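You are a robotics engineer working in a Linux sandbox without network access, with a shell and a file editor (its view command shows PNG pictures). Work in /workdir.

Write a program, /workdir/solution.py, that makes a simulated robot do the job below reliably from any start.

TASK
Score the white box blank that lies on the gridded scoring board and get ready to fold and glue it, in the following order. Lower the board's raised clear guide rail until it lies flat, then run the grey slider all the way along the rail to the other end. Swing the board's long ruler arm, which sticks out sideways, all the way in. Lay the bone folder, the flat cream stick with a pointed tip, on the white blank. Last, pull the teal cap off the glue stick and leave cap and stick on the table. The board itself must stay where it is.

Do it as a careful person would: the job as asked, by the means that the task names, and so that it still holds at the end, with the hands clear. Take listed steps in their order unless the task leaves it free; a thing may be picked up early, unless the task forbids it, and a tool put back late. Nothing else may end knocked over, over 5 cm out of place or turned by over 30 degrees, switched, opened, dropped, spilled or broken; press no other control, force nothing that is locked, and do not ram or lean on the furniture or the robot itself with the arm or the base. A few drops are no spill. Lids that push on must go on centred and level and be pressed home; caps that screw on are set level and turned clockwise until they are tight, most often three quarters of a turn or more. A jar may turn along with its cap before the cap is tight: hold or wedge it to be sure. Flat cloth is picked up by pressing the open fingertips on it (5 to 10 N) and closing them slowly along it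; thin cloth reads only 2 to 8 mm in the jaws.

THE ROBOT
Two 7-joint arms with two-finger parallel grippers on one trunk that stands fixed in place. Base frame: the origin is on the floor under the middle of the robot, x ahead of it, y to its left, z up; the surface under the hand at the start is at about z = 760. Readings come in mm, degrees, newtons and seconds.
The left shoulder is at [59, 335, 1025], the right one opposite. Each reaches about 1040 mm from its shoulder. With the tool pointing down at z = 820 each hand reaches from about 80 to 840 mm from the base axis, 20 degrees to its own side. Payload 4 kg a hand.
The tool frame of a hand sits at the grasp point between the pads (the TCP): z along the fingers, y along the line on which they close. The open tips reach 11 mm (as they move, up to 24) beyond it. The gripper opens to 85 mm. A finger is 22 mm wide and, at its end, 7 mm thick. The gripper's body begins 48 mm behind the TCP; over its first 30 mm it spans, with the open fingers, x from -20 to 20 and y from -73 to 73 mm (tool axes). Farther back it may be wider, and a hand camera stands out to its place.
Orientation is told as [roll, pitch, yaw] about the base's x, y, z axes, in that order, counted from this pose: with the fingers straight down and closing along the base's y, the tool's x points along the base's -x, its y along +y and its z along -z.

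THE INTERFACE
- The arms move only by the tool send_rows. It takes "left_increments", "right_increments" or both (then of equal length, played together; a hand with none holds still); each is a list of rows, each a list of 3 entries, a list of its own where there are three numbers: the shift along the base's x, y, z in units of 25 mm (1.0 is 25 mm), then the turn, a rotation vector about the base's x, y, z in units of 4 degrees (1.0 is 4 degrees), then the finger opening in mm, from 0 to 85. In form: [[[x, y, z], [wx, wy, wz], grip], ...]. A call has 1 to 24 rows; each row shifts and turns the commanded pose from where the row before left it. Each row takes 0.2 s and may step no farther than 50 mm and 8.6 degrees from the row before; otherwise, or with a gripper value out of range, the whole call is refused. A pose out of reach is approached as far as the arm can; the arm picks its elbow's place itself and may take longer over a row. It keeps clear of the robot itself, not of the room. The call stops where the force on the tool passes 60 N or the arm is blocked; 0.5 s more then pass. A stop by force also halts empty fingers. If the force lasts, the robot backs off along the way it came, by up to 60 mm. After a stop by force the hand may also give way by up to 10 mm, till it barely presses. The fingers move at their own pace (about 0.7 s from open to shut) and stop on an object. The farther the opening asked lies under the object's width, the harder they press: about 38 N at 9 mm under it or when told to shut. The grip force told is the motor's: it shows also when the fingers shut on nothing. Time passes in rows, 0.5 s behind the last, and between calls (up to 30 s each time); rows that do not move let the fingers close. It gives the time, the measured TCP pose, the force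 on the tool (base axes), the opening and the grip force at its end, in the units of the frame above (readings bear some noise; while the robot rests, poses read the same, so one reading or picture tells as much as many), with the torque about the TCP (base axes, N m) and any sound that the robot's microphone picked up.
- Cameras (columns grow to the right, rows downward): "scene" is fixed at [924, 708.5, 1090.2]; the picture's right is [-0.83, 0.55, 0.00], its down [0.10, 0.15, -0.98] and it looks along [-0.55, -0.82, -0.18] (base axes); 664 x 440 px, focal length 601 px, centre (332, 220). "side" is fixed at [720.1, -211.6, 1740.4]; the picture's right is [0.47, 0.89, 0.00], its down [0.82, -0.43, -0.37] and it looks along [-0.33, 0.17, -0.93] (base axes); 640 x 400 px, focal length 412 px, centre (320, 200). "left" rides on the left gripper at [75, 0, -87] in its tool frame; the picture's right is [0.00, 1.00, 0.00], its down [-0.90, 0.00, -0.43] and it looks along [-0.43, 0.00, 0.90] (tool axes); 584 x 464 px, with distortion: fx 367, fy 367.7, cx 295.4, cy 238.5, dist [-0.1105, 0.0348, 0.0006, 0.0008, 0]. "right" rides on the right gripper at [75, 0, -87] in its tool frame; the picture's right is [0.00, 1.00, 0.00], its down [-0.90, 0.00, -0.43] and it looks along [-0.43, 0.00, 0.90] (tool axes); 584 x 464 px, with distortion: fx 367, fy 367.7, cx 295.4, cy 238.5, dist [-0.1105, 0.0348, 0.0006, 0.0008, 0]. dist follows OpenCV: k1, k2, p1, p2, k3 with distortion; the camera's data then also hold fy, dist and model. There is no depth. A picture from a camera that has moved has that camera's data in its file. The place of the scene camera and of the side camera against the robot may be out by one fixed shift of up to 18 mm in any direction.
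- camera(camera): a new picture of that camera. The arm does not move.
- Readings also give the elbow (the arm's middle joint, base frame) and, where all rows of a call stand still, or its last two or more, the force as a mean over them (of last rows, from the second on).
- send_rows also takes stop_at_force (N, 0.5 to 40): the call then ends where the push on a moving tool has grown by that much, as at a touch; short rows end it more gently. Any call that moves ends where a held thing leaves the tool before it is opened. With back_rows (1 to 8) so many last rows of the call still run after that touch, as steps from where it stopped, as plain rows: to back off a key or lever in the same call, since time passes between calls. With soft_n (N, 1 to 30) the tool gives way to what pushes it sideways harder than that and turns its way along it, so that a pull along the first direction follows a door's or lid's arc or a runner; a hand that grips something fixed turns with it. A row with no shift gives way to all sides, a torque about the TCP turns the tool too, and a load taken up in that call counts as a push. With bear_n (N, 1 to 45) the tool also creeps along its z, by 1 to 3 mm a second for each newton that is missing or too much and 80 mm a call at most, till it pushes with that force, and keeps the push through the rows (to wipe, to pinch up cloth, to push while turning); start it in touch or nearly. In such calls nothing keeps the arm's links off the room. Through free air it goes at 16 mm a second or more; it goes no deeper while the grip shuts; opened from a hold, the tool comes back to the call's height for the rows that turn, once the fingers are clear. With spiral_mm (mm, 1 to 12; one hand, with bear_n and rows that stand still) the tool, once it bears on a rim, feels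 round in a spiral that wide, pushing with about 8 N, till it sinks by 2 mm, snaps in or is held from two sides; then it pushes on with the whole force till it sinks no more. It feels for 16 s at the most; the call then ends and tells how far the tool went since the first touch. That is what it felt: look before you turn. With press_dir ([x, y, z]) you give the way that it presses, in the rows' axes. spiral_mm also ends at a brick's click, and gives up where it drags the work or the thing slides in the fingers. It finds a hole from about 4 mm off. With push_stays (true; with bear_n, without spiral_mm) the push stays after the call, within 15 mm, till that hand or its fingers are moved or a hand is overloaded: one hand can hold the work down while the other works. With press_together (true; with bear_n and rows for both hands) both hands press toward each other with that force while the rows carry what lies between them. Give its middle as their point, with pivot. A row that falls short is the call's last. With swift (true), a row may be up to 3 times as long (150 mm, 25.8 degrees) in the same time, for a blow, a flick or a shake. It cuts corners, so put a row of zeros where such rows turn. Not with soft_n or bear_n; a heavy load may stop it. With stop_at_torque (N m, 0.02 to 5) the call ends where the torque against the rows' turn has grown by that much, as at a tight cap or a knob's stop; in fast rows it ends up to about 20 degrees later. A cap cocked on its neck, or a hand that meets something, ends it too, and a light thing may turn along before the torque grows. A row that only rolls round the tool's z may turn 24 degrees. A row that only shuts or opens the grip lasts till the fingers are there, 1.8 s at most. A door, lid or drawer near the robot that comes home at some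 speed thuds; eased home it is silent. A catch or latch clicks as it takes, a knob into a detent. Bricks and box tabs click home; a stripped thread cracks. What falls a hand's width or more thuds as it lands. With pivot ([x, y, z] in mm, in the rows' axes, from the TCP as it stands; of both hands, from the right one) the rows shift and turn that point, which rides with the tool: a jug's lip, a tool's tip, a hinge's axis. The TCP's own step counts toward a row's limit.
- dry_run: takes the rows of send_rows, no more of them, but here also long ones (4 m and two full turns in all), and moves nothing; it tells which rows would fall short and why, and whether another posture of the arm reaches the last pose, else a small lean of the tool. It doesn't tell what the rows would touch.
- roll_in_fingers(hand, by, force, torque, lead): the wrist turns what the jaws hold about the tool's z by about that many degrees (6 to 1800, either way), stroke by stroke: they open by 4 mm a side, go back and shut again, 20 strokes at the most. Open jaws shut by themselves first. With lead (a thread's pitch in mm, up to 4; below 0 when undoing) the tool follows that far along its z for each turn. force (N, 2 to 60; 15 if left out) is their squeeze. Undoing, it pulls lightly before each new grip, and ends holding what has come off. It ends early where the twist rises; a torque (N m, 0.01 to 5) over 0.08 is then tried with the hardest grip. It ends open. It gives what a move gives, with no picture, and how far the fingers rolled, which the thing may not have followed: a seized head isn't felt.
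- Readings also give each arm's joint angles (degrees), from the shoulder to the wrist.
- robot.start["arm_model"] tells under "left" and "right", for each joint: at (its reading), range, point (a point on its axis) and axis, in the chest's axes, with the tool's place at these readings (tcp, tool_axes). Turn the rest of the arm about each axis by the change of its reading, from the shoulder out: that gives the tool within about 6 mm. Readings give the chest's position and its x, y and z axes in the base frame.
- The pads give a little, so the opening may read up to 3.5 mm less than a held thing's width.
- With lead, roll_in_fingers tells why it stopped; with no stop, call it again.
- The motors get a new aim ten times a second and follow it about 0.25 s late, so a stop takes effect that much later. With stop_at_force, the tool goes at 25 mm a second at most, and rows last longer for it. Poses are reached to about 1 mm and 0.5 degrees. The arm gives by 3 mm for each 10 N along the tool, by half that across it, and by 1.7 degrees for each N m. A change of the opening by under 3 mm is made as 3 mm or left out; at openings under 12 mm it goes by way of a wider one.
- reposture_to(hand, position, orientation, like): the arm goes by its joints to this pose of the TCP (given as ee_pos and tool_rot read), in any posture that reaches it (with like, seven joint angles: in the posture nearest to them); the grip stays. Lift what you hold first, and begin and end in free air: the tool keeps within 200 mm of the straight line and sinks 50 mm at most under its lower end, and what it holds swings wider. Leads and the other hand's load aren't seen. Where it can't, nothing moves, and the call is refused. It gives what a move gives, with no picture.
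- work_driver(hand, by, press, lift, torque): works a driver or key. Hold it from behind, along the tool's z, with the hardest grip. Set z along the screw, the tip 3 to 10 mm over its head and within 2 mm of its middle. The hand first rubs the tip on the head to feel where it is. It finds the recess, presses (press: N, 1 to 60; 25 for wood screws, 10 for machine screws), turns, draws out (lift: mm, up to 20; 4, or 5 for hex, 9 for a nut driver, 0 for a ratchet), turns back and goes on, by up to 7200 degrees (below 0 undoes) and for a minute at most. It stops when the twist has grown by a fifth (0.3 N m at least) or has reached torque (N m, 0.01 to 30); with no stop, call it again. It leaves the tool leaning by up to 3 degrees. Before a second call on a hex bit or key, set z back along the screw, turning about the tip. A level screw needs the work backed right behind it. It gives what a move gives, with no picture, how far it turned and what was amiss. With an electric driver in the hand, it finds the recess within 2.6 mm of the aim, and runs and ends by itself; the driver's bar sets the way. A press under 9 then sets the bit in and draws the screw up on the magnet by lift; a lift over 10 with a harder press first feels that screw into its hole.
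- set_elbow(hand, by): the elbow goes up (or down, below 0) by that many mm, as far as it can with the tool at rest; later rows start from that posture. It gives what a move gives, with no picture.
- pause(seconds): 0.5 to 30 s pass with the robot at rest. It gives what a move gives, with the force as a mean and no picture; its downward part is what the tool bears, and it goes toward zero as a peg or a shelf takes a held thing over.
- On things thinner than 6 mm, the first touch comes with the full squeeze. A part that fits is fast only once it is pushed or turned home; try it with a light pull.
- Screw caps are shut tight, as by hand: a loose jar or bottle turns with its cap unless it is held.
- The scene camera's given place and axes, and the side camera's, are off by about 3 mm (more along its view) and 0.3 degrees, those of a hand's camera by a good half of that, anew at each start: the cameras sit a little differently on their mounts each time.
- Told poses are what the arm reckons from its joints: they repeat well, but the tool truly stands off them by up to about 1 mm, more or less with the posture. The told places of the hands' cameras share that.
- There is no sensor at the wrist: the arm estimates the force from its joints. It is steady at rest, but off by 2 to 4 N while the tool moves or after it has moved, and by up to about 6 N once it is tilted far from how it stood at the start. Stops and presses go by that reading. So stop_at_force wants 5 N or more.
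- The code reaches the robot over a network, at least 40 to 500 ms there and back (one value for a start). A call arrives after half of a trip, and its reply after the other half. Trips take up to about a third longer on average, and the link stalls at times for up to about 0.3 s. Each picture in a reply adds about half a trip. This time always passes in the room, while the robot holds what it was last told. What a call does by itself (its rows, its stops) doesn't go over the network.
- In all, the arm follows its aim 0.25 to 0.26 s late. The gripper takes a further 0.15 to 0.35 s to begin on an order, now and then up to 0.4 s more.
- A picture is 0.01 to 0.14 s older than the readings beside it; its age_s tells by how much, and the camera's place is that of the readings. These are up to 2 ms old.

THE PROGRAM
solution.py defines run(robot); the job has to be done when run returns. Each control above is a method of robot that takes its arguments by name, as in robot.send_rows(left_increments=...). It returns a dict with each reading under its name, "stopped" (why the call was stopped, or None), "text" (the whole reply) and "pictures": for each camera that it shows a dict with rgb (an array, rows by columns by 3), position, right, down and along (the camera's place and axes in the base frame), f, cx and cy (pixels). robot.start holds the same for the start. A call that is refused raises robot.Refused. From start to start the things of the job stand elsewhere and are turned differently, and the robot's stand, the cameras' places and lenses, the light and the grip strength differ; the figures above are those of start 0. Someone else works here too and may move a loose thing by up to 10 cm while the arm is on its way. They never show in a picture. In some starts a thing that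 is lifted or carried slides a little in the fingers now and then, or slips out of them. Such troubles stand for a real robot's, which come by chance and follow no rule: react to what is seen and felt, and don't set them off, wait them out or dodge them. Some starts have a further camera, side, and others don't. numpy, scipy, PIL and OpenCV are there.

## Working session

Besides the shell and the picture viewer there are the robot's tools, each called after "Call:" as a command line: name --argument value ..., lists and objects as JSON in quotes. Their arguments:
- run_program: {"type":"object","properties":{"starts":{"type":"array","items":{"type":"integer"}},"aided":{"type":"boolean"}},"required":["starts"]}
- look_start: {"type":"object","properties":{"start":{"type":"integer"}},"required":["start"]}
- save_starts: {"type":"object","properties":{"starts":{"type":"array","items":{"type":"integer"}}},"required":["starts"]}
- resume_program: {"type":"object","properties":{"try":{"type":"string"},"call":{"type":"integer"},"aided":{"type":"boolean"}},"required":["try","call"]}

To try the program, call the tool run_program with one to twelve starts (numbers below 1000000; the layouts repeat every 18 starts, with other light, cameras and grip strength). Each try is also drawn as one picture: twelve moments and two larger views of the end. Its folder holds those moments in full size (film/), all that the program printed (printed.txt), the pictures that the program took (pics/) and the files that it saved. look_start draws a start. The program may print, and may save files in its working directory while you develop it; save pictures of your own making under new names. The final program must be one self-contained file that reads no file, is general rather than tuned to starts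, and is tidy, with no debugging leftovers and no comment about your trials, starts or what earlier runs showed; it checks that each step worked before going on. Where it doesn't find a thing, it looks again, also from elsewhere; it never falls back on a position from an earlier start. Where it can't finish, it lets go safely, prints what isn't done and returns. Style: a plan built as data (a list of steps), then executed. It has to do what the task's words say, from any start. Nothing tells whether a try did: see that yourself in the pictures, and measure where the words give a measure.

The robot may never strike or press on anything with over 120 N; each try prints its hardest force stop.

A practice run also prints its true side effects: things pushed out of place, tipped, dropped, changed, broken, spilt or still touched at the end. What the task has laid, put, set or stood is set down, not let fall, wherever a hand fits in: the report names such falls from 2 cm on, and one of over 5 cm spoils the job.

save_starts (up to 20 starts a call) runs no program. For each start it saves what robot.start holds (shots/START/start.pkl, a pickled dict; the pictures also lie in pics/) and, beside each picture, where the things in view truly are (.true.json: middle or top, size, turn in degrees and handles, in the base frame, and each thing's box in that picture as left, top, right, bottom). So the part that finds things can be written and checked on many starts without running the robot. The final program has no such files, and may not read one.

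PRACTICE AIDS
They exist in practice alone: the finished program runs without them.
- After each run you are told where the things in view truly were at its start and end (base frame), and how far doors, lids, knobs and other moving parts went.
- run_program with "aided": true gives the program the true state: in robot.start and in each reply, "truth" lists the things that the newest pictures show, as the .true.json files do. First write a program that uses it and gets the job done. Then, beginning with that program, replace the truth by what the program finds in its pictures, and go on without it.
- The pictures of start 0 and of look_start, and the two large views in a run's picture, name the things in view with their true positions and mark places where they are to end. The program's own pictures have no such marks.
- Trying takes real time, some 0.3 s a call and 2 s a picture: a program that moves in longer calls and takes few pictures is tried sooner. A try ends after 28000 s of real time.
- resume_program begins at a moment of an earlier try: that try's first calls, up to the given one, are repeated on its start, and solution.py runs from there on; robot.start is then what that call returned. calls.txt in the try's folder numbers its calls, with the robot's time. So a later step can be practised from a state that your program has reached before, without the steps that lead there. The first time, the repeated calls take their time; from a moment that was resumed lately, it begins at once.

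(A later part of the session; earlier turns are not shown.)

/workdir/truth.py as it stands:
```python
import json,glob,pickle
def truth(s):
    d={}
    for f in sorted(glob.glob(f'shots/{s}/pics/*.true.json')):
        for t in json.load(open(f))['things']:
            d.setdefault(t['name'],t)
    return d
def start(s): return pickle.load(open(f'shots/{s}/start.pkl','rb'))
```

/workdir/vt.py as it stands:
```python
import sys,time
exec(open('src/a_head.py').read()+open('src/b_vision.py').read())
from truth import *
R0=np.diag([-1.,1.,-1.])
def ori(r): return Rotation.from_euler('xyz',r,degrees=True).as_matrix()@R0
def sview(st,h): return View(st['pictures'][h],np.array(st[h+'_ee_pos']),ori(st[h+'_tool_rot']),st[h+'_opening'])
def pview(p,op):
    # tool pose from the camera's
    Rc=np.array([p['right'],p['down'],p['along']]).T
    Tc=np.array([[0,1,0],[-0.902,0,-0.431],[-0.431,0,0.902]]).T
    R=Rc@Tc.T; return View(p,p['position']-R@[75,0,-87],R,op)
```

```bash
cd /workdir && cat src/d_job.py
```

```text
# ---------------------------------------------------------------- looking for things

class Job:
    """The two hands, and the things as they were last seen."""

    def __init__(self, robot):
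        self.robot = robot
        self.left, self.right = Hand(robot, "left"), Hand(robot, "right")
        self.board = self.slider = self.swing = self.folder = self.stick = None
        self.slider_aim = self.ruler_aim = None

    def only(self, hand):
        """Send the other hand out of the way, and give this one."""
        (self.right if hand is self.left else self.left).go_to_rest()
        return hand


def above(point, height, yaw):
    """The pose, with the TCP this high, from which the camera shows the point clear of the fingers."""
    ahead = 0.25 * (height - TABLE) - 53
    return Pose(point - ahead * heading(yaw), yaw).at_height(height)


def viewpoints(point, height, yaw):
    """The best pose to look at a point from, then others in case that one shows too little."""
    return [above(point + aside * heading(yaw + 90), height + rise, yaw + turn)
            for aside, rise, turn in ((0, 0, 0), (50, -25, 15), (-50, -25, -15), (0, 70, 0))]


def survey(yaw, *places):
    return [above(np.array([x, y, 0.0]), TABLE + 270, yaw) for x, y in places]


def look_for(what, hand, poses, finder):
    """Look from one pose after another until the finder makes the thing out."""
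    for pose in poses:
        found = finder(hand.look_from(pose))
        if found is not None:
            return found
    raise Trouble(f"{what} is not to be seen")


def look_on_board(job, what, hand, place, finder):
    """Look for a thing near a place (u, v) of the board, and fit the board anew in the same picture."""
    def with_board(view):
        board = find_board(view, job.board) or find_board(view)
        if board is None:
            return None
        job.board = board
        return finder(view, board)

    poses = viewpoints(job.board.place([*place, 0]), TABLE + 195, job.board.yaw + hand.rest.yaw)
    return look_for(what, job.only(hand), poses, with_board)


def locate_board(job):
    """Look at the whole board with each hand, which also gauges that hand's camera."""
    for hand in (job.right, job.left):
        places = [job.board[:2]] if job.board else []
        poses = survey(hand.rest.yaw, *places, (540, 0), (540, 90), (540, -90), (620, 0), (440, 0))
        job.board, offset = look_for("the board", job.only(hand), poses, gauge_on_board)
        hand.camera_offset += offset


def locate_slider(job, near):
    job.slider = look_on_board(job, "the slider", job.left, (0.6 * near, 40), find_slider)


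def locate_ruler(job):
    job.swing = look_on_board(job, "the ruler", job.right, (-70, -130), find_ruler)


def locate_blank(job):
    return look_on_board(job, "the blank", job.right, (0, 10), find_blank)


def locate_folder(job):
    """Look where the folder should be, then all over the right hand's part of the table."""
    def in_view(view):
        return find_folder(view, job.board, view.middle(), 0.7 * (view.camera["position"][2] - TABLE))

    poses = survey(-90, (500, -350), (500, -480), (500, -220), (520, -20), (640, -350), (380, -350), (500, -600))
    if job.folder:
        poses = viewpoints(job.folder.frame.origin, TABLE + 170, -90)[:2] + poses
    job.folder = look_for("the bone folder", job.only(job.right), poses, in_view)


def locate_stick(job):
    """Look at the glue stick aslant, so that its bands show; gives the picture that it was found in."""
    def in_view(view):
        found = find_stick(view)
        return found and (found, view)

    poses = survey(180, (590, 290), (690, 290), (590, 430), (590, 150), (480, 290))
    if job.stick:
        poses = viewpoints(job.stick.foot + [100, 0, 0], TABLE + 230, 180)[:3] + poses
    job.stick, view = look_for("the glue stick", job.only(job.left), poses, in_view)
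    return view


# ---------------------------------------------------------------- the rail, the slider and the ruler

def lower_rail(job):
    """Push the rail's tab over from behind with the shut fingertips, and follow it down."""
    def on_tab(angle):
        (u, radius), (hinge_v, hinge_z) = RAIL_TAB, RAIL_HINGE
        cos, sin, _ = heading(angle)
        tips = job.board.place([u, hinge_v - radius * cos + 3 * sin + 7, hinge_z + radius * sin + 3 * cos])
        return Pose(tips, job.board.yaw).raised(tip_reach(SHUT))

    hand = job.only(job.left)
    hand.travel(on_tab(105).raised(25), SHUT)
    hand.creep(*[on_tab(angle) for angle in range(105, 5, -4)])
    flat = RAIL_TOP + tip_reach(SHUT)
    if hand.touch_down(flat) > flat + 3:
        raise Trouble("the rail does not go down")


def rail_is_flat(job):
    """The slider shows in its place on the board only when the rail is down."""
    locate_slider(job, SLIDER_START)
    return job.slider is not None


Aim = namedtuple("Aim", "board overrun")


def next_aim(last, board, gap):
    """The board's frame for a push against a stop, and how far past the stop the finger aims.

    The board slides too easily for a stop to be felt. So a first push ends short, and the next
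    is longer by the gap that is then seen. A wide gap means that the finger slipped off instead.
    """
    if last is None or apart(last.board.origin, board.origin) > 10:
        return Aim(board, -3.0)
    return last._replace(overrun=min(last.overrun + gap + 0.5, 7.0)) if gap < 12 else last


def run_slider(job):
    """Push the slider's plate, below its button, with the lower corner of the leaning fingertips."""
    board, overrun = job.slider_aim = next_aim(job.slider_aim, job.board, job.slider - SLIDER_END)

    def pushing(u):
        floor = RAIL_END_TOP if u > SLIDER_START - 8 else RAIL_TOP
        corner = Pose(board.place([u + SLIDER_HALF_LENGTH, SLIDER_V, (floor + SLIDER_TOP) / 2]), board.yaw, 20)
        return corner.shifted(-corner.rotation @ [FINGER_WIDTH / 2, 0, tip_reach(SHUT)])

    hand = job.only(job.left)
    start, end = job.slider + 8, SLIDER_END - overrun
    hand.travel(pushing(start).raised(20), SHUT)
    hand.creep(pushing(start).raised(2))
    hand.creep(pushing(start))
    hand.creep(*[pushing(u) for u in np.arange(start, end + 6, -4.9)], pushing(end + 5))
    hand.creep(pushing(end), step=1.5)
    hand.move(pushing(end + 8).raised(3), pushing(end + 8).raised(25))


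def slider_is_at_end(job):
    locate_slider(job, SLIDER_END)
    return job.slider - SLIDER_END < 1.0


def push_ruler(job, board, to, overrun):
    """Push the ruler's lip round its pivot with the shut fingertips, until it is swung in this far."""
    def pushing(swing, ahead):
        frame = ruler_frame(board, swing)
        return Pose(frame.place(np.add(RULER_PUSH, [0, ahead, tip_reach(SHUT)])), frame.yaw)

    hand = job.only(job.right)
    start = min(job.swing, to - 3)
    hand.travel(pushing(start, -10).raised(25), SHUT)
    hand.creep(pushing(start, -10))
    hand.creep(*[pushing(swing, overrun) for swing in np.arange(start, to - 2.9, 2.0)])
    hand.creep(pushing(to, overrun), step=1.5)
    hand.move(pushing(to, -10), pushing(to, -10).raised(25))


def rulers_gap(job):
    """How far the ruler's lip still is from its stop, where it is pushed."""
    return np.radians(RULER_SWING - job.swing) * RULER_PUSH[0]


def swing_ruler_half_way(job):
    push_ruler(job, job.board, RULER_SWING / 2, 0.0)


def ruler_is_half_way(job):
    locate_ruler(job)
    return job.swing > RULER_SWING / 2 - 10


def swing_ruler_in(job):
    board, overrun = job.ruler_aim = next_aim(job.ruler_aim, job.board, rulers_gap(job))
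    push_ruler(job, board, RULER_SWING, overrun)


def ruler_is_in(job):
    locate_ruler(job)
    return rulers_gap(job) < 1.0


# ---------------------------------------------------------------- the bone folder

def fixture_distance(job, points):
    """How far the nearest of these points on the table lies from the board and its ruler."""
    ruler = box_distance(ruler_frame(job.board, job.swing).local(points), RULER_BOX)
    return min(board_distance(job.board, points).min(), ruler.min())


def sweep_distance(job, frame):
    """How far a folder at this frame lies outside the circle that the ruler's end runs on."""
    return apart(frame.place(FOLDER_RIM), ruler_frame(job.board, 0).origin).min() - RULER_BOX[1]


def way_out(job, length):
    """The shift of this length that takes the folder farthest from the board and its ruler."""
    rim = job.folder.frame.place(FOLDER_RIM)
    ways = [length * heading(angle) for angle in range(0, 360, 15)]
    return max(ways, key=lambda way: fixture_distance(job, rim + way))


def folder_grasp(job):
    """A pose that straddles the folder near its middle, and the widest opening that has room there."""
    frame, surface = job.folder

    def opening(u):
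        fingers = frame.place([[u + du, v, 0] for du in (-12, 0, 12) for v in (-30, 30)])
        return 40 + 2 * min(fixture_distance(job, fingers), 0) if surface == TABLE else 40

    u = max((-6, -16, 4, -26, 14, -36, 24), key=opening)
    yaw = wrap(frame.yaw, job.right.bearing(frame.origin) - 200, 180)
    return Pose(frame.place([u, 0, surface + tip_reach(FOLDER_WIDTH) + 1.5]), yaw), opening(u)


def drag_folder_out(job):
    """Draw the folder away from the board or the ruler with the shut fingertips pressed on it."""
    hand, (frame, surface) = job.right, job.folder
    on_top = Pose(frame.origin + way_out(job, 4), hand.pose.yaw).raised(surface + FOLDER_THICKNESS + tip_reach(SHUT))
    hand.set_grip(SHUT)
    hand.move(on_top.raised(25))
    hand.creep(on_top.raised(6))
    hand.touch_down(on_top.position[2])
    hand.move(hand.pose.shifted(way_out(job, 30)), step=3, bear_n=6)
    locate_folder(job)


def come_over_folder(job):
    """Come down over the folder in stages, looking each time. Tells whether it lay still meanwhile."""
    hand = job.only(job.right)
    hand.travel(folder_grasp(job)[0].raised(110), OPEN)
    for rise, within in ((110, 110), (35, 20)):
        hand.move(folder_grasp(job)[0].raised(rise))
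        before = job.folder.frame
        found = find_folder(hand.look(), job.board, before.origin, within)
        if found is None:
            locate_folder(job)
            return False
        job.folder = found
        if apart(found.frame.origin, before.origin) > 15 or abs(wrap(found.frame.yaw - before.yaw)) > 15:
            return False
    return True


def take_folder(job):
    """Grip the folder where it lies."""
    hand = job.right
    for _ in range(6):
        if come_over_folder(job):
            grasp, opening = folder_grasp(job)
            if opening > FOLDER_WIDTH + 8:
                break
            drag_folder_out(job)
    else:
        raise Trouble("the fingers do not get round the bone folder")
    hand.set_grip(opening)
    hand.move(grasp.raised(25))
    hand.creep(grasp.raised(6))
    hand.touch_down(grasp.position[2] - 2.5)
    hand.move(hand.pose.raised(2))
    hand.set_grip(SHUT)
    if not hand.holds(FOLDER_WIDTH):
        raise Trouble("the fingers missed the bone folder")


def put_folder(job, goal, surface):
    """Carry the gripped folder, low over the table and the board, to a frame and set it down."""
    hand, frame = job.right, job.folder.frame
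    taken = hand.pose
    hang = taken.position[2] - job.folder.surface
    laid = Pose(goal.place(frame.local(taken.position)), taken.yaw + goal.yaw - frame.yaw).at_height(surface + hang)
    carrying = RAIL_TOP + 8 + hang
    if job.folder.surface == TABLE and fixture_distance(job, frame.place(FOLDER_RIM)) < 5:
        hand.creep(taken.shifted(way_out(job, 15)).raised(1))
    hand.move(hand.pose.at_height(carrying), step=12)
    hand.move(laid.at_height(carrying), step=25)
    if not hand.holds(FOLDER_WIDTH):
        raise Trouble("the bone folder slipped out of the fingers")
    hand.creep(laid.raised(8))
    hand.touch_down(laid.position[2])
    hand.set_grip(FOLDER_WIDTH + 12)
    hand.move(hand.pose.raised(25), step=12)
    job.folder = Folder(goal, surface)


def parking_spot(job, room):
    """A frame for the folder, unturned, on bare table outside of the ruler's way."""
    frame = job.folder.frame

    def merit(spot):
        return min(room.clearance(spot.place(FOLDER_RIM)), 25) - 0.02 * apart(spot.origin, frame.origin)

    places = job.board.place(grid(-110, 60, -520, -300, 0, 10)).reshape(-1, 3)
    spots = [Frame(x, y, frame.yaw) for x, y, _ in places]
    return max((spot for spot in spots if sweep_distance(job, spot) > 30), key=merit)


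def clear_rulers_way(job):
    """If the folder lies where the ruler will pass, put it down outside of its way."""
    if job.swing is None:
        locate_ruler(job)
    locate_folder(job)
    if not rulers_way_is_clear(job):
        view = job.right.look_from(above(job.board.place([-60, -400, 0]), TABLE + 270, -90))
        room = Room(view, job.folder.frame.place(FOLDER_RIM))
        take_folder(job)
        put_folder(job, parking_spot(job, room), TABLE)
        locate_folder(job)


def rulers_way_is_clear(job):
    return job.folder is not None and sweep_distance(job, job.folder.frame) > 12


def lay_folder(job):
    """Lay the folder along the middle of the blank, beside the rail."""
    blank = locate_blank(job)
    take_folder(job)
    turn = wrap(blank.yaw - job.right.pose.yaw, -90, 180)
    put_folder(job, blank.child(0, -8)._replace(yaw=job.folder.frame.yaw + turn), BOARD_TOP + 1)


def folder_is_on_blank(job):
    blank = locate_blank(job)
    locate_folder(job)
    return box_distance(blank.local(job.folder.frame.place(FOLDER_RIM)), BLANK_BOX).max() < 0


# ---------------------------------------------------------------- the glue stick

def holding_pose(foot, yaw):
    """The right hand's pose round the stick's body: leaning, so that the cap stays free from above."""
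    return Pose(foot + [0, 0, 43], yaw, 55).withdrawn(10)


def plan_uncapping(job, room):
    """The heading from which to hold the stick, and a bare spot beyond it for the cap."""
    foot, choices = job.stick.foot, []
    for turn in range(0, -75, -5):
        yaw = job.right.bearing(foot) + turn
        camera = holding_pose(foot, yaw).position - 130 * heading(yaw)
        for ahead, aside, _ in grid(70, 111, -80, 81, 0, 10).reshape(-1, 3):
            spot = foot + ahead * heading(yaw) + aside * heading(yaw + 90)
            merit = (10 * min(board_distance(job.board, camera), 55) + min(room.clearance(spot), 35)
                     - 0.1 * abs(turn + 20) - 0.05 * apart(spot, foot))
            choices.append((merit, yaw, spot))
    return max(choices, key=lambda choice: choice[0])[1:]


def confirm_stick(job):
    """Look at the stick from where the left hand waits over it."""
    before, found = job.stick, find_stick(job.left.look())
    job.stick = found or before
    if found is None or apart(found.foot, before.foot) > 8:
        raise Trouble("the glue stick is not where it was")


def hold_stick(job, yaw):
    """Grip the stick's body with the right hand, while the left watches from above."""
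    holder = job.right
    job.left.travel(Pose(job.stick.foot, yaw + 180).at_height(TABLE + 185), OPEN)
    holder.travel(holding_pose(job.stick.foot, yaw).withdrawn(70), 60)
    confirm_stick(job)
    holder.creep(holding_pose(job.stick.foot, yaw))
    confirm_stick(job)
    holder.set_grip(GLUE_WIDTH - 12)
    if not holder.holds(GLUE_WIDTH):
        raise Trouble("the fingers missed the glue stick")


def pull_cap(job):
    """Hold the stick with the right hand, pull the cap straight up with the left and set it down."""
    holder, puller = job.right, job.left
    room = Room(locate_stick(job))
    if not job.stick.capped:
        return
    yaw, spot = plan_uncapping(job, room)
    hold_stick(job, yaw)
    aside = heading(yaw + 90)
    foot = job.stick.foot + aside * ((holder.pose.position - job.stick.foot) @ aside)
    on_cap = Pose(foot, yaw + 180).raised(CAP_FOOT + 3 + tip_reach(GLUE_WIDTH))
    puller.grip = 50
    puller.move(on_cap.raised(35), step=15)
    puller.creep(on_cap)
    puller.set_grip(GLUE_WIDTH - 9)
    if not puller.holds(GLUE_WIDTH):
        raise Trouble("the fingers missed the cap")
    pulled = on_cap.raised(NECK_HEIGHT + 8)
    puller.move(on_cap.raised(12), pulled, step=3)
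    laid = Pose(spot, yaw + 180).at_height(on_cap.position[2] - CAP_FOOT)
    puller.move(laid.at_height(pulled.position[2]), laid.raised(12), step=15)
    if not puller.holds(GLUE_WIDTH):
        raise Trouble("the cap slipped out of the fingers")
    puller.touch_down(laid.position[2])
    puller.set_grip(45)
    puller.move(puller.pose.at_height(TABLE + 185), step=20)
    holder.set_grip(60)
    holder.move(holder.pose.withdrawn(70), step=12)


def cap_is_off(job):
    locate_stick(job)
    return job.stick.loose_cap is not None


# ---------------------------------------------------------------- the plan

def withdraw(job):
    job.right.go_to_rest()
    job.left.go_to_rest()


def hands_are_clear(job):
    return all(hand.pose.position[2] > CLEAR_HEIGHT for hand in (job.left, job.right))


def let_go(job):
    """Set down what a hand holds, open it a little, and draw it back along its fingers."""
    for hand in (job.left, job.right):
        if hand.loaded:
            if hand.pose.lean < 10:
                hand.follow([hand.pose.at_height(TABLE)], 2.0, stop_at_force=5)
            hand.set_grip(min(hand.opening + 16, OPEN))
        if hand.pose.position[2] < CLEAR_HEIGHT - 5:
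            hand.follow([hand.pose.withdrawn(70 if hand.pose.lean > 30 else CLEAR_HEIGHT - hand.pose.position[2])], 12)


Step = namedtuple("Step", "name action check tries")

PLAN = [
    Step("find the scoring board", locate_board, lambda job: job.board is not None, 2),
    Step("lower the guide rail", lower_rail, rail_is_flat, 3),
    Step("run the slider to the other end", run_slider, slider_is_at_end, 5),
    Step("clear the ruler's way", clear_rulers_way, rulers_way_is_clear, 6),
    Step("swing the ruler half way in", swing_ruler_half_way, ruler_is_half_way, 3),
    Step("see that the ruler's way is still clear", clear_rulers_way, rulers_way_is_clear, 6),
    Step("swing the ruler all the way in", swing_ruler_in, ruler_is_in, 5),
    Step("lay the bone folder on the blank", lay_folder, folder_is_on_blank, 6),
    Step("pull the cap off the glue stick", pull_cap, cap_is_off, 6),
    Step("take the hands away", withdraw, hands_are_clear, 2),
]


def attempt(step, part, job):
    """Run a step's action or check. Tells whether that went well, and lets go if it broke off."""
    try:
        return part(job) in (None, True)
    except (Trouble, job.robot.Refused) as trouble:
        print(f"{step.name}: {trouble}")
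        let_go(job)
        return False


def carry_out(step, job):
    """The check follows a failed action too, so that the next try starts from a fresh look."""
    for _ in range(step.tries):
        acted = attempt(step, step.action, job)
        if attempt(step, step.check, job) and acted:
            return True
    return False


def run(robot):
    job = Job(robot)
    for index, step in enumerate(PLAN):
        if not carry_out(step, job):
            let_go(job)
            print("Not done: " + "; ".join(rest.name for rest in PLAN[index:]))
            return
        print(f"Done: {step.name}")
```

```bash
cd /workdir && cat dev/trace.py && cat dev/e8.py && cat t23.py && cat vw.py && ls runs | tail -30 && ls dev
```

```text
# ================================================================ DEV TRACE
import builtins as _b
def _log(*a):
    with open('log.txt', 'a') as f: _b.print(*a, file=f)
def print(*a):
    _log('>>', *a)
    if not str(a[0]).startswith('Done'): _b.print(*a)
_send, _look = Hand.send, Hand.look
def _tsend(self, rows, **o):
    r = _send(self, rows, **o); p = self.pose
    _log(f"  [{self.reply['time_s']:.1f}] {self.side} n={len(rows)} {o or ''} -> {np.round(p.position,1).tolist()} yaw {p.yaw:.1f} lean {p.lean:.1f} op {self.opening} F {self.reading('wrist_force').tolist()} J {self.reading('joint angles').round().astype(int).tolist()} E {self.reading('elbow').round().astype(int).tolist()}", (r or '').replace('the force on the tool changed by as much as was asked', 'TOUCH').split('; the commanded')[0], [l for l in self.reply['text'].split('\n') if 'sound' in l or 'short' in l])
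    return r
_count = [0]
_truth = {}
def _tlook(self):
    import pickle
    reply = self.robot.camera(camera=self.side); picture = reply["pictures"][self.side]
    _count[0] += 1
    t = reply.get('truth') or []
    t = t['things'] if isinstance(t, dict) else t
    _truth.clear(); _truth.update({x['name']: x for x in t})
    args = (picture, self.reading("ee_pos"), self.rotation, self.opening)
    _truth['_offset'] = self.camera_offset
    pickle.dump((args, dict(_truth)), open(f"view{_count[0]:02d}.pkl", "wb"))
    _log(f"  view{_count[0]:02d} {self.side}", *[f"|{n.split()[-1]} {[int(c) for c in x['centre']]} {x.get('now', x.get('yaw', ''))}{' tilt %s' % x['tilt'] if x.get('tilt') else ''}" for n, x in sorted(_truth.items(), key=lambda k: k[0]) if n in ('scoring board', 'scoring slider', 'swing-out ruler', 'bone folder', 'glue stick', 'glue stick cap')])
    return View(*args).moved(self.camera_offset)
Hand.send, Hand.look = _tsend, _tlook
def _wrapf(name):
    f = globals()[name]
    def g(*a, **k):
        import time; t = time.process_time(); r = f(*a, **k)
        def sh(x):
            if isinstance(x, Frame): return 'F(%.1f,%.1f,%.1f)' % x
            if isinstance(x, tuple): return '(' + ','.join(sh(y) for y in x) + ')'
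            if isinstance(x, np.ndarray): return str(np.round(x, 1).tolist())
            if isinstance(x, float): return '%.2f' % x
            return str(x)
        _log(f'     {name} -> {sh(r)} ({time.process_time()-t:.1f}s)'); return r
    globals()[name] = g
for _n in 'find_board gauge_on_board find_slider find_ruler find_blank find_folder find_cylinders find_stick plan_uncapping'.split(): _wrapf(_n)

def run(robot):
    job = Job(robot); L = job.left
    L.look(); c = np.array(_truth['glue stick cap']['centre']); print(_truth['glue stick cap'])
    for opening, side in ((0, 0), (40, 23.5)):
        corner = Pose(np.array([c[0], c[1], 786.]), 90, -40)
        p = corner.shifted(-corner.rotation @ [-FINGER_WIDTH / 2, side, tip_reach(opening)])
        L.travel(p.raised(25), opening); L.creep(p.raised(6))
        r = L.follow([p.raised(-10)], 1.0, stop_at_force=5); print(opening, 'corner at', L.pose.position[2] - p.position[2], bool(r))
        L.move(p.raised(25))
    L.look_from(above(np.array([560., 350, 0]), TABLE + 150, 180)); print(_truth['glue stick cap'])
from vw import *
import glob
import builtins
for f in sum((sorted(glob.glob(a)) for a in sys.argv[1:]),[]):
    a,T=pickle.load(open(f,'rb'))
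    if 'glue stick cap' not in T or 'glue stick' not in T or T['glue stick cap']['centre'][2]>790 or a[0]['position'][1]<100: continue
    v,T=V(f.split('/')[1],int(f[-6:-4])); t=T['glue stick cap']; foot=np.array(T['glue stick']['centre'])*[1,1,0]+[0,0,760]
    M=[]; cm=cap_matches
    def spy(view,blob):
        r=list(cm(view,blob)); M.extend(r); return r
    globals()['cap_matches']=spy; c=find_cap(v,foot,0); globals()['cap_matches']=cm
    st=max([m for m,k in M if k.axis is None],default=0); ly=max([m for m,k in M if k.axis is not None],default=0)
    other=max([m for m,k in M if k.axis is not None and c.axis is not None and abs(wrap(k.axis-c.axis,-90,180))>30],default=0)
    s=[find_cylinders(v,P)[1] for P in (CAPPED_STICK,OPEN_STICK)]
    print(f[5:8],f[-14:-11],f[-6:-4],'tilt',t['tilt'],'axis',(t['yaw']+90)%180 if t['tilt']==90 else '-','->',c and (c.axis,np.round(c.centre-t['centre'],1)[:2].tolist()),'stand %.3f lie %.3f other %.3f | capped %.2f open %.2f'%(st,ly,other,*s))
from vt import *
import pickle
def V(run,i):
    a,T=pickle.load(open(f'runs/{run}/view{i:02d}.pkl','rb')); return View(*a).moved(T.get('_offset',0)),T
def draw(v,items,sc=1.0,mask=True):
    im=v.rgb.copy()
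    if mask: im[v.clear==0]=im[v.clear==0]*0.7+[50,0,0]
    im=cv2.resize(np.uint8(np.clip(im[...,::-1],0,255)),None,fx=sc,fy=sc,interpolation=cv2.INTER_CUBIC)
    for edges,frame,cues in items:
        seen,found,off=edge_offsets(v,edges,frame,3.0,cues); slack=1.0+0.7*v.pixel_size(frame.place(edges[:,:3].mean(0)))
        for p,s,f,o in zip(v.project(frame.place(edges[:,:3])),seen,found,off):
            cv2.circle(im,tuple(np.int32((p+.5)*sc)),1,(255,0,0) if not s else (0,0,255) if not f else (0,160,0) if abs(o)<slack else (0,200,255),-1)
    return im
005_start0
006_start0
007_start0
008_start0
009_start0
009_start16
010_start101
010_start102
010_start103
010_start104
010_start105
010_start106
010_start107
010_start109
011_start105
012_start101
012_start102
012_start105
012_start110
012_start111
012_start112
012_start113
012_start114
012_start115
012_start116
013_start105
014_start105
015_start105
016_start105
017_start105
e1.py
e2.py
e3.py
e4.py
e5.py
e6.py
e7.py
e8.py
lib.py
trace.py
```

```bash
cd /workdir && tail -3 runs/015_start105/calls.txt; tail -3 runs/016_start105/calls.txt; cat runs/017_start105/printed.txt; cat dev/e6.py dev/e7.py; tail -30 runs/017_start105/log.txt | cut -c1-220
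```

```text
173 390.5 s send_rows
174 394.6 s send_rows
175 394.9 s camera
164 365.8 s send_rows
165 369.9 s send_rows
166 370.3 s camera
{'name': 'glue stick cap', 'centre': [560.0, 350.0, 773.0], 'size': [24.0, 24.0, 26.0], 'yaw': 23.0, 'tilt': 180, 'foot_top_z': [760.0, 786.0]}
0 corner at -7.743601299711258 True
40 corner at -10.251619869815954 False
{'name': 'glue stick cap', 'centre': [560.0, 349.0, 773.0], 'size': [24.0, 24.0, 26.0], 'yaw': 23.0, 'tilt': 180, 'foot_top_z': [760.0, 786.0]}

def run(robot):
    L, R = Hand(robot, 'left'), Hand(robot, 'right'); B = Frame(550, 0, 0)
    A = np.array
    R.travel(R.rest, OPEN)
    L.travel(Pose(A([550., -25, 1060]), 90), OPEN); L.look()
    d = robot.dry_run(left_increments=[[[12, 0, 0], [0, 0, 0], 85]]); print({k: v for k, v in d.items() if k != 'pictures'})
    d = robot.dry_run(left_increments=[[[1, 0, 0], [0, 0, 0], 85]]); print({k: v for k, v in d.items() if k != 'pictures'})
    print(L.follow([Pose(A([850., -25, 1000]), 90)], 35)); print(L.reply['text'][:600])
    L.move(Pose(A([600., 100, 950]), 0))
    def on_tab(t, r=53):
        a = np.radians(t); return Pose(B.place([23, 116 - r*np.cos(a) + 3*np.sin(a) + 7, 784 + r*np.sin(a) + 3*np.cos(a) + 24]), 0)
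    L.travel(on_tab(104).raised(20), SHUT); L.creep(*[on_tab(t) for t in range(104, 7, -4)])
    print(L.touch_down(807)); L.move(L.pose.raised(30))
    def corner(u, z, v=77.5):
        p = Pose(B.place([u, v, z]), 0, 20); return p.shifted(-p.rotation @ [11, 0, 24])
    off = corner(0, 0).position[2]
    for u, v in ((100, 77.5), (177, 77.5), (170, 77.5), (-100, 77.5)):
        L.move(corner(u, 815, v)); L.move(corner(u, 794, v), step=10)
        L.follow([corner(u, 778, v)], 1.0, stop_at_force=5); print('corner touch', u, v, L.pose.position[2] - off); L.move(L.pose.raised(25))
    L.travel(Pose(A([600., 30, 940]), 90), OPEN); L.look()
    L.travel(L.rest, OPEN)
    def pushing(s, back=0, z=769.5):
        f = ruler_frame(B, s); return Pose(f.place([115, -31.2 - back, z + tip_reach(0)]), f.yaw)
    for back in (-9, -30):
        R.travel(pushing(0, back, 790), SHUT); R.follow([pushing(0, back, 764)], 1.0, stop_at_force=5); print('ruler touch', back, R.pose.position[2] - tip_reach(0)); R.move(R.pose.raised(25))
    R.move(pushing(0, 10, 795)); R.creep(pushing(0, 10))
    for a, b in ((0, 15), (15, 30), (30, 60), (60, 85)):
        R.creep(*[pushing(s) for s in np.arange(a, b + .1, 2.5)]); R.look()
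    R.move(pushing(85, 8)); R.travel(Pose(A([500., -150, 960]), -90), OPEN); R.look()

def run(robot):
    L, R = Hand(robot, 'left'), Hand(robot, 'right'); A = np.array
    def sh(t):
        for h in (L, R): print(t, h.side, h.pose.position, h.reading('joint angles'), h.reading('elbow'))
    sh('start')
    foot = A([535., 230, 760]); yaw = 30
    hp = holding_pose(foot, yaw)
    print(R.follow([hp.withdrawn(70).at_height(910)], 35)); sh('a')
    r = robot.set_elbow(hand='left', by=-100); L.reply = r; print(r['text'][:100]); sh('b')
    print(R.follow([hp.withdrawn(70).at_height(910)], 35)); sh('c')
  view01 left |folder [611, -38, 782] -179.0 |stick [535, 230, 801] -90.0 |cap [560, 350, 773] 23.0 tilt 180 |board [600, -50, 774] -90.0 |slider [453, 28, 787] 305.0 |ruler [542, -163, 773] 88.0
>> {'name': 'glue stick cap', 'centre': [560.0, 350.0, 773.0], 'size': [24.0, 24.0, 26.0], 'yaw': 23.0, 'tilt': 180, 'foot_top_z': [760.0, 786.0]}
  [375.6] left n=18  -> [559.8, 356.6, 835.8] yaw 90.0 lean -40.0 op 0.0 F [0.1, 0.2, -0.6] J [-34, 52, -18, 84, -25, 64, 126] E [330, 522, 1284]  []
  [377.3] left n=4 {'stop_at_force': 9} -> [559.9, 357.0, 817.9] yaw 90.0 lean -39.9 op 0.0 F [0.2, 0.1, 0.8] J [-34, 54, -18, 84, -25, 62, 127] E [336, 527, 1274]  []
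  [381.9] left n=17 {'stop_at_force': 5} -> [560.5, 357.3, 803.7] yaw 90.0 lean -39.8 op 0.0 F [0.1, 0.0, 1.3] J [-34, 55, -18, 84, -26, 61, 128] E [342, 528, 1266] stopped in row 17 (left hand): TOUCH []
>> 0 corner at -7.743601299711258 True
  [382.9] left n=1  -> [559.4, 356.7, 836.5] yaw 90.0 lean -40.0 op 0.0 F [-0.8, -1.4, -2.1] J [-35, 52, -18, 84, -26, 64, 127] E [328, 523, 1286]  []
  [384.4] left n=3  -> [560.0, 356.6, 909.7] yaw 90.0 lean -40.2 op 0.0 F [-0.6, -0.1, -2.8] J [-35, 46, -19, 81, -25, 72, 121] E [303, 506, 1319]  []
  [386.1] left n=4  -> [583.0, 356.0, 835.6] yaw 90.0 lean -40.2 op 40.0 F [-1.5, 0.9, -1.6] J [-33, 54, -17, 79, -26, 66, 125] E [343, 519, 1273]  []
  [387.7] left n=4 {'stop_at_force': 9} -> [583.4, 356.0, 816.3] yaw 90.0 lean -39.9 op 40.0 F [-1.7, 0.8, -0.4] J [-32, 56, -17, 79, -25, 64, 125] E [350, 522, 1262]  []
  [391.8] left n=16 {'stop_at_force': 5} -> [583.8, 355.9, 800.1] yaw 90.0 lean -39.8 op 40.0 F [-1.2, 0.1, -0.9] J [-32, 58, -17, 79, -25, 63, 126] E [356, 525, 1252]  []
>> 40 corner at -10.251619869815954 False
  [393.1] left n=2  -> [583.0, 356.9, 835.6] yaw 90.0 lean -40.1 op 40.0 F [0.1, 0.2, -3.0] J [-33, 54, -18, 79, -25, 66, 124] E [342, 520, 1273]  []
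  [394.6] left n=3  -> [582.8, 356.6, 909.5] yaw 90.1 lean -40.1 op 40.0 F [-1.1, -0.6, -1.5] J [-33, 48, -19, 76, -25, 74, 119] E [317, 506, 1308]  []
  [398.7] left n=16  -> [544.2, 350.4, 910.1] yaw 180.3 lean -0.3 op 85.3 F [-1.1, 1.0, -0.9] J [11, 32, 22, 92, -13, 59, 14] E [280, 292, 1382]  []
  view02 left |folder [611, -38, 782] -179.0 |stick [535, 230, 801] -90.0 |cap [560, 349, 773] 23.0 tilt 180 |board [600, -50, 774] -90.0 |slider [453, 28, 787] 305.0 |ruler [542, -163, 773] 88.0
>> {'name': 'glue stick cap', 'centre': [560.0, 349.0, 773.0], 'size': [24.0, 24.0, 26.0], 'yaw': 23.0, 'tilt': 180, 'foot_top_z': [760.0, 786.0]}
```

Call:
resume_program --try "015_start105" --call 175 --aided true

```text
start 105: the program ran to its end; ended at 421 s after 13 calls; force stops 0; side effects: none; picture: runs/018_start105/film.png
truly, at the start (base frame, mm): clear guide rail middle [602.0, 65.0, 813.0], turned to 91.0 degrees (shut 0.0, open 92.0); scoring slider middle [758.0, 70.0, 823.0], slid to 0.0 (shut 0.0, open 305.0); swing-out ruler middle [454.0, -245.0, 773.0], turned to 0.0 degrees (shut 88.0, open 0.0); bone folder middle [576.0, -473.0, 763.0], turned 94.0 degrees; white box blank middle [610.0, -30.0, 779.0], its own corners [[501.0, 28.0, 779.0], [503.0, -93.0, 779.0], [719.0, -88.0, 779.0], [717.0, 32.0, 779.0]], 100% lying open; glue stick middle [535.0, 230.0, 801.0], turned -90.0 degrees; glue stick cap middle [535.0, 230.0, 839.0], turned -90.0 degrees; scoring button middle [758.0, 77.0, 822.0], slid to -0.0 (shut 0.0, open 2.0); scoring board middle [600.0, -50.0, 774.0], turned -90.0 degrees; orange box blank middle [765.0, 285.0, 760.0], its own corners [[660.0, 351.0, 761.0], [654.0, 230.0, 761.0], [870.0, 219.0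, 761.0], [876.0, 339.0, 761.0]], 100% lying open; scored card base middle [760.0, 445.0, 760.0], its own corners [[650.0, 511.0, 761.0], [655.0, 371.0, 761.0], [870.0, 379.0, 761.0], [866.0, 518.0, 761.0]], 100% lying open
truly, at the end (base frame, mm): clear guide rail middle [602.0, 37.0, 782.0], turned to -0.0 degrees (shut 0.0, open 92.0); scoring slider middle [453.0, 28.0, 787.0], slid to 305.0 (shut 0.0, open 305.0); swing-out ruler middle [542.0, -163.0, 773.0], turned to 88.0 degrees (shut 88.0, open 0.0); bone folder middle [611.0, -38.0, 782.0], turned -179.0 degrees; white box blank middle [610.0, -30.0, 779.0], its own corners [[501.0, 28.0, 779.0], [503.0, -92.0, 779.0], [719.0, -88.0, 779.0], [717.0, 33.0, 779.0]], 100% lying open; glue stick middle [535.0, 230.0, 801.0], turned -90.0 degrees; glue stick cap middle [560.0, 352.0, 773.0], turned -18.0 degrees; orange box blank middle [765.0, 285.0, 760.0], its own corners [[660.0, 351.0, 761.0], [654.0, 230.0, 761.0], [870.0, 219.0, 761.0], [876.0, 339.0, 761.0]], 100% lying open; scored card base middle [760.0, 445.0, 760.0], its own corners [[650.0, 511.0, 761.0], [655.0, 371.0, 761.0], [870.0, 379.0, 761.0], [866.0, 518.0, 761.0]], 100% lying open; scoring button middle [453.0, 28.0, 795.0], slid to -0.0 (shut 0.0, open 2.0); purple card sheet middle [760.0, 615.0, 760.0], its own corners [[655.0, 688.0, 761.0], [650.0, 549.0, 761.0], [866.0, 541.0, 761.0], [870.0, 681.0, 761.0]], 100% lying open; pulpboard coaster middle [685.0, -540.0, 761.0], turned -88.0 degrees; scoring board middle [600.0, -50.0, 774.0], turned -90.0 degrees; pencil middle [925.0, 500.0, 764.0], turned -85.0 degrees; rubber stamp middle [772.0, -555.0, 773.0], turned -81.0 degrees; note card middle [682.0, -685.0, 760.0], its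 own corners [[647.0, -620.0, 760.0], [640.0, -747.0, 760.0], [717.0, -751.0, 760.0], [723.0, -624.0, 760.0]], 100% lying open
truly, parts that move: clear guide rail turns from 0 (shut) to 92 (open) degrees: 91 at the start, -0 to 91 on the way, -0 at the end; scoring slider slides from 0 (shut) to 305 (open) mm: 0 at the start, 0 to 305 on the way, 305 at the end; swing-out ruler turns from 88 (shut) to 0 (open) degrees: 0 at the start, 0 to 88 on the way, 88 at the end; scoring button slides from 0 (shut) to 2 (open) mm: -0 at the start, -0 to -0 on the way, -0 at the end; punch ram slides from 0 (shut) to 11 (open) mm: -0 at the start, -0 to -0 on the way, -0 at the end; punch lever turns from 0 (shut) to 8 (open) degrees: -0 at the start, -0 to -0 on the way, -0 at the end
{'name': 'glue stick cap', 'centre': [560.0, 351.0, 773.0], 'size': [24.0, 24.0, 26.0], 'yaw': -18.0, 'tilt': 0, 'foot_top_z': [760.0, 786.0]}
0 corner at -0.043601299711326647 True
40 corner at -0.0516198698160224 True
{'name': 'glue stick cap', 'centre': [560.0, 352.0, 773.0], 'size': [24.0, 24.0, 26.0], 'yaw': -18.0, 'tilt': 0, 'foot_top_z': [760.0, 786.0]}
```

```bash
cd /workdir && sed -i "s/globals()\['cap_matches'\]=spy/find_cap.__globals__['cap_matches']=spy/; s/globals()\['cap_matches'\]=cm/find_cap.__globals__['cap_matches']=cm/" t23.py && cat vt.py | head -20 && python3 t23.py 'runs/012*/view*.pkl' 'runs/01[3-8]*/view*.pkl' 'runs/010*/view*.pkl' 2>&1 | cut -c1-170; cut -c1-150 runs/015_start105/log.txt | head -60
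```

```text
import sys,time
exec(open('src/a_head.py').read()+open('src/b_vision.py').read())
from truth import *
R0=np.diag([-1.,1.,-1.])
def ori(r): return Rotation.from_euler('xyz',r,degrees=True).as_matrix()@R0
def sview(st,h): return View(st['pictures'][h],np.array(st[h+'_ee_pos']),ori(st[h+'_tool_rot']),st[h+'_opening'])
def pview(p,op):
    # tool pose from the camera's
    Rc=np.array([p['right'],p['down'],p['along']]).T
    Tc=np.array([[0,1,0],[-0.902,0,-0.431],[-0.431,0,0.902]]).T
    R=Rc@Tc.T; return View(p,p['position']-R@[75,0,-87],R,op)
012 101 26 tilt 0 axis - -> (None, [0.7, -2.4]) stand 0.949 lie 0.888 other 0.000 | capped 0.44 open 0.88
012 102 19 tilt 0 axis - -> (None, [-1.4, -0.2]) stand 0.939 lie 0.881 other 0.000 | capped 0.40 open 0.81
012 105 34 tilt 90 axis 30.0 -> (30, [1.1, 0.0]) stand 0.787 lie 0.963 other 0.768 | capped 0.39 open 0.76
012 105 35 tilt 90 axis 30.0 -> (30, [1.6, 0.3]) stand 0.787 lie 0.960 other 0.770 | capped 0.38 open 0.76
012 105 36 tilt 90 axis 30.0 -> (30, [1.1, 0.2]) stand 0.788 lie 0.955 other 0.776 | capped 0.39 open 0.77
012 110 24 tilt 0 axis - -> (None, [-1.5, 1.3]) stand 0.946 lie 0.892 other 0.000 | capped 0.42 open 0.85
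012 112 23 tilt 0 axis - -> (None, [-1.0, 1.6]) stand 0.944 lie 0.884 other 0.000 | capped 0.44 open 0.89
012 113 19 tilt 0 axis - -> (None, [-0.6, -0.8]) stand 0.945 lie 0.883 other 0.000 | capped 0.39 open 0.79
012 114 25 tilt 0 axis - -> (None, [-1.3, 0.8]) stand 0.951 lie 0.897 other 0.000 | capped 0.40 open 0.80
012 115 34 tilt 0 axis - -> (None, [-0.8, 2.0]) stand 0.952 lie 0.894 other 0.000 | capped 0.41 open 0.83
012 116 20 tilt 0 axis - -> (None, [1.5, 0.3]) stand 0.947 lie 0.888 other 0.000 | capped 0.38 open 0.77
013 105 01 tilt 90 axis 30.0 -> None stand 0.000 lie 0.000 other 0.000 | capped 0.53 open 0.50
013 105 02 tilt 90 axis 30.0 -> (30, [0.2, -1.7]) stand 0.727 lie 0.953 other 0.760 | capped 0.35 open 0.78
013 105 03 tilt 90 axis 30.0 -> (30, [0.7, -1.9]) stand 0.715 lie 0.973 other 0.755 | capped 0.38 open 0.80
013 105 04 tilt 90 axis 30.0 -> (30, [1.3, -0.3]) stand 0.754 lie 0.963 other 0.767 | capped 0.42 open 0.86
013 105 05 tilt 90 axis 30.0 -> (30, [0.5, 1.4]) stand 0.920 lie 0.979 other 0.757 | capped 0.43 open 0.83
013 105 06 tilt 90 axis 30.0 -> (30, [-1.1, 2.2]) stand 0.741 lie 0.965 other 0.766 | capped 0.42 open 0.82
013 105 07 tilt 90 axis 30.0 -> (30, [0.9, 1.1]) stand 0.877 lie 0.975 other 0.757 | capped 0.34 open 0.77
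013 105 08 tilt 90 axis 30.0 -> (30, [0.4, -2.2]) stand 0.782 lie 0.975 other 0.755 | capped 0.26 open 0.69
014 105 01 tilt 90 axis 30.0 -> (24, [-1.9, 1.0]) stand 0.810 lie 0.874 other 0.748 | capped 0.38 open 0.71
014 105 04 tilt 90 axis 30.0 -> (30, [1.1, 2.1]) stand 0.925 lie 0.940 other 0.754 | capped 0.25 open 0.33
015 105 01 tilt 90 axis 90.0 -> (90, [-0.1, -2.3]) stand 0.943 lie 0.979 other 0.737 | capped 0.25 open 0.64
015 105 02 tilt 90 axis 90.0 -> (87, [-2.1, 1.9]) stand 0.939 lie 0.972 other 0.737 | capped 0.04 open 0.03
015 105 03 tilt 90 axis 90.0 -> (90, [0.8, -1.3]) stand 0.762 lie 0.973 other 0.781 | capped 0.38 open 0.63
015 105 04 tilt 90 axis 90.0 -> (90, [-0.5, 1.5]) stand 0.775 lie 0.968 other 0.779 | capped 0.02 open 0.02
015 105 05 tilt 0 axis - -> (None, [0.4, 0.6]) stand 0.935 lie 0.850 other 0.000 | capped 0.41 open 0.83
016 105 01 tilt 90 axis 90.0 -> (90, [1.9, -0.3]) stand 0.758 lie 0.974 other 0.743 | capped 0.41 open 0.83
016 105 02 tilt 180 axis - -> (None, [1.1, 0.7]) stand 0.935 lie 0.855 other 0.000 | capped 0.41 open 0.84
017 105 01 tilt 180 axis - -> (None, [1.1, 0.4]) stand 0.935 lie 0.854 other 0.000 | capped 0.41 open 0.84
017 105 02 tilt 180 axis - -> (None, [1.1, 0.0]) stand 0.935 lie 0.850 other 0.000 | capped 0.41 open 0.84
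018 105 01 tilt 0 axis - -> (None, [0.8, 0.4]) stand 0.937 lie 0.856 other 0.000 | capped 0.41 open 0.84
018 105 02 tilt 0 axis - -> (None, [0.9, -0.0]) stand 0.929 lie 0.845 other 0.000 | capped 0.41 open 0.85
010 103 21 tilt 0 axis - -> (None, [3.0, 2.2]) stand 0.946 lie 0.891 other 0.000 | capped 0.38 open 0.77
010 104 17 tilt 0 axis - -> (None, [-1.5, -0.1]) stand 0.945 lie 0.885 other 0.000 | capped 0.42 open 0.84
010 106 21 tilt 0 axis - -> (None, [-2.7, 0.2]) stand 0.948 lie 0.889 other 0.000 | capped 0.39 open 0.79
010 107 20 tilt 0 axis - -> (None, [1.0, 2.3]) stand 0.942 lie 0.883 other 0.000 | capped 0.40 open 0.82
010 109 16 tilt 0 axis - -> (None, [-0.2, -0.9]) stand 0.950 lie 0.893 other 0.000 | capped 0.40 open 0.80
  [323.3] left n=5  -> [570.4, 250.5, 850.9] yaw 210.0 lean -14.9 op 45.4 F [-0.6, -0.9, 0.4] J [25, 34, 16, 102, 2, 34, -45] E [278, 233, 1371]  []
  [324.4] left n=1  -> [571.2, 250.4, 816.9] yaw 210.0 lean -14.9 op 45.4 F [-0.1, 0.2, -0.6] J [25, 38, 15, 103, 2, 29, -46] E [298, 225, 1355]  []
  [326.5] left n=6 {'stop_at_force': 9} -> [570.7, 250.4, 790.7] yaw 210.0 lean -15.0 op 45.4 F [0.6, 0.9, 2.5] J [25, 41, 15, 104, 2, 25, -46] E [313
  [328.4] left n=1  -> [570.6, 250.5, 790.8] yaw 210.0 lean -15.0 op 24.1 F [0.6, 1.0, 2.4] J [25, 41, 15, 104, 2, 25, -46] E [313, 217, 1341]  []
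>> grip 24.1
  [331.5] left n=11  -> [559.5, 344.7, 806.3] yaw 269.9 lean -15.1 op 24.1 F [-0.3, 0.5, -0.2] J [28, 46, 34, 94, -13, 46, -84] E [334, 190, 1312]  []
  [332.8] left n=2 {'stop_at_force': 9} -> [559.7, 344.8, 797.0] yaw 269.8 lean -15.1 op 24.1 F [-0.9, 0.6, 0.6] J [28, 47, 34, 95, -13, 45, -84] E [3
  [335.2] left n=9 {'stop_at_force': 5} -> [559.5, 345.0, 790.2] yaw 269.8 lean -15.1 op 24.1 F [-2.7, 0.5, 0.2] J [28, 48, 34, 95, -14, 44, -83] E [3
>> down -1.1032226942971874
  [336.9] left n=1  -> [559.5, 345.0, 790.2] yaw 269.7 lean -15.1 op 45.4 F [-2.4, 0.6, -0.2] J [28, 48, 34, 95, -14, 44, -83] E [341, 188, 1304]  []
  [338.6] left n=4  -> [559.9, 334.6, 829.0] yaw 270.2 lean -15.4 op 45.4 F [-1.4, 0.2, -1.7] J [30, 45, 36, 93, -12, 50, -85] E [322, 185, 1320]  []
  [340.0] left n=3  -> [560.0, 334.9, 910.5] yaw 270.1 lean -15.0 op 45.4 F [-1.5, 1.7, -0.9] J [32, 38, 38, 88, -8, 61, -86] E [286, 199, 1355]  []
  [345.7] left n=24  -> [559.8, 243.7, 909.5] yaw 103.8 lean -1.1 op 85.3 F [-0.3, 1.9, -0.3] J [0, 35, -15, 86, 8, 60, 60] E [298, 335, 1372]  []
  [347.2] left n=3  -> [559.8, 234.8, 910.6] yaw 89.7 lean 0.1 op 85.3 F [0.2, 0.3, -1.3] J [0, 35, -18, 85, 12, 61, 70] E [302, 336, 1369]  []
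  view01 left |folder [611, -38, 782] -179.0 |stick [535, 230, 801] -90.0 |cap [560, 350, 772] 0.0 tilt 90 |board [600, -50, 774] -90.0 |slider [453, 
  [353.5] left n=24  -> [560.4, 446.8, 910.9] yaw 256.2 lean -0.0 op 85.3 F [-0.8, 0.7, -0.5] J [2, 36, 25, 85, -16, 63, -50] E [307, 329, 1366]  []
  [354.9] left n=3  -> [559.4, 464.4, 910.0] yaw 269.9 lean 0.0 op 85.3 F [0.1, -0.7, -0.5] J [3, 37, 30, 84, -19, 64, -59] E [315, 325, 1359]  []
  view02 left |folder [611, -38, 782] -179.0 |stick [535, 230, 801] -90.0 |cap [560, 350, 772] 0.0 tilt 90 |slider [453, 28, 787] 305.0 |ruler [542, -
  [361.0] left n=23  -> [617.1, 250.8, 909.2] yaw 120.3 lean 0.1 op 85.3 F [-1.0, 0.7, -1.9] J [3, 41, -9, 72, 6, 67, 47] E [337, 320, 1342]  []
  view03 left |folder [611, -38, 782] -179.0 |stick [535, 230, 801] -90.0 |cap [560, 350, 772] 0.0 tilt 90 |board [600, -50, 774] -90.0 |slider [453, 
  [366.3] left n=19  -> [617.2, 448.9, 909.7] yaw 239.6 lean 0.1 op 85.3 F [-0.1, -1.0, -0.3] J [-2, 42, 20, 71, -14, 69, -37] E [345, 344, 1334]  []
  view04 left |folder [611, -38, 782] -179.0 |stick [535, 230, 801] -90.0 |cap [560, 350, 772] 0.0 tilt 90 |slider [453, 28, 787] 305.0 |ruler [542, -
>> {'name': 'glue stick cap', 'centre': [560.0, 350.0, 772.0], 'size': [24.0, 24.0, 26.0], 'yaw': 0.0, 'tilt': 90, 'foot_top_z': [756.0, 788.0]}
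  [372.6] left n=24  -> [559.7, 336.6, 878.6] yaw 90.4 lean 39.7 op 45.4 F [-2.8, 2.6, 0.3] J [21, 45, 0, 86, 39, 70, 48] E [339, 228, 1323]  []
  [373.7] left n=1  -> [559.8, 337.3, 847.3] yaw 90.0 lean 39.9 op 45.4 F [-0.5, 0.4, 1.9] J [21, 48, 1, 87, 40, 68, 46] E [353, 222, 1307]  []
  [374.8] left n=1  -> [560.2, 337.0, 811.7] yaw 89.9 lean 40.1 op 45.4 F [-1.5, 1.4, 1.6] J [22, 52, 1, 87, 41, 64, 44] E [369, 214, 1286]  []
  [376.8] left n=5 {'stop_at_force': 9} -> [560.1, 337.1, 787.7] yaw 90.0 lean 40.1 op 45.4 F [-0.4, 2.2, 0.9] J [22, 54, 2, 87, 41, 62, 42] E [379, 2
  [378.4] left n=1  -> [559.9, 337.0, 787.6] yaw 90.0 lean 39.8 op 24.1 F [0.5, 2.6, 0.9] J [22, 54, 2, 88, 41, 62, 41] E [378, 209, 1273]  []
>> grip 24.1
  [382.1] left n=14  -> [560.1, 364.9, 801.1] yaw 89.9 lean -49.8 op 24.1 F [0.4, 0.9, -2.7] J [-52, 70, -48, 78, -1, 63, 113] E [298, 645, 1171]  []
  [383.4] left n=2 {'stop_at_force': 9} -> [560.4, 366.2, 791.3] yaw 89.9 lean -50.0 op 24.1 F [-0.1, -0.6, -0.8] J [-52, 72, -47, 78, -1, 63, 113] E 
  [385.7] left n=9 {'stop_at_force': 5} -> [560.3, 365.8, 786.0] yaw 89.9 lean -50.0 op 24.1 F [0.4, -0.5, 0.5] J [-52, 72, -47, 78, -1, 62, 114] E [3
>> down 0.1544252806829718
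  [387.4] left n=1  -> [560.3, 365.8, 786.0] yaw 89.9 lean -50.0 op 45.4 F [0.4, -0.5, -0.2] J [-52, 72, -47, 78, -1, 62, 114] E [302, 647, 1159]  []
  [389.0] left n=4  -> [560.0, 396.6, 811.7] yaw 90.0 lean -50.0 op 45.4 F [-1.6, -0.6, -4.5] J [-53, 70, -47, 74, -1, 68, 114] E [290, 651, 1170]  []
  [390.5] left n=3  -> [559.7, 397.1, 909.9] yaw 90.0 lean -49.8 op 45.4 F [-0.2, 1.1, -3.0] J [-54, 62, -50, 73, -4, 76, 109] E [269, 633, 1229]  []
  [394.6] left n=16  -> [545.1, 350.3, 910.2] yaw 180.0 lean -0.1 op 85.3 F [-1.8, 1.5, -1.7] J [-5, 31, -3, 90, 2, 58, 1] E [277, 354, 1385]  []
  view05 left |folder [611, -38, 782] -179.0 |stick [535, 230, 801] -90.0 |cap [560, 351, 773] -18.0 |board [600, -50, 774] -90.0 |slider [453, 28, 78
>> {'name': 'glue stick cap', 'centre': [560.0, 351.0, 773.0], 'size': [24.0, 24.0, 26.0], 'yaw': -18.0, 'tilt': 0, 'foot_top_z': [760.0, 786.0]}
```

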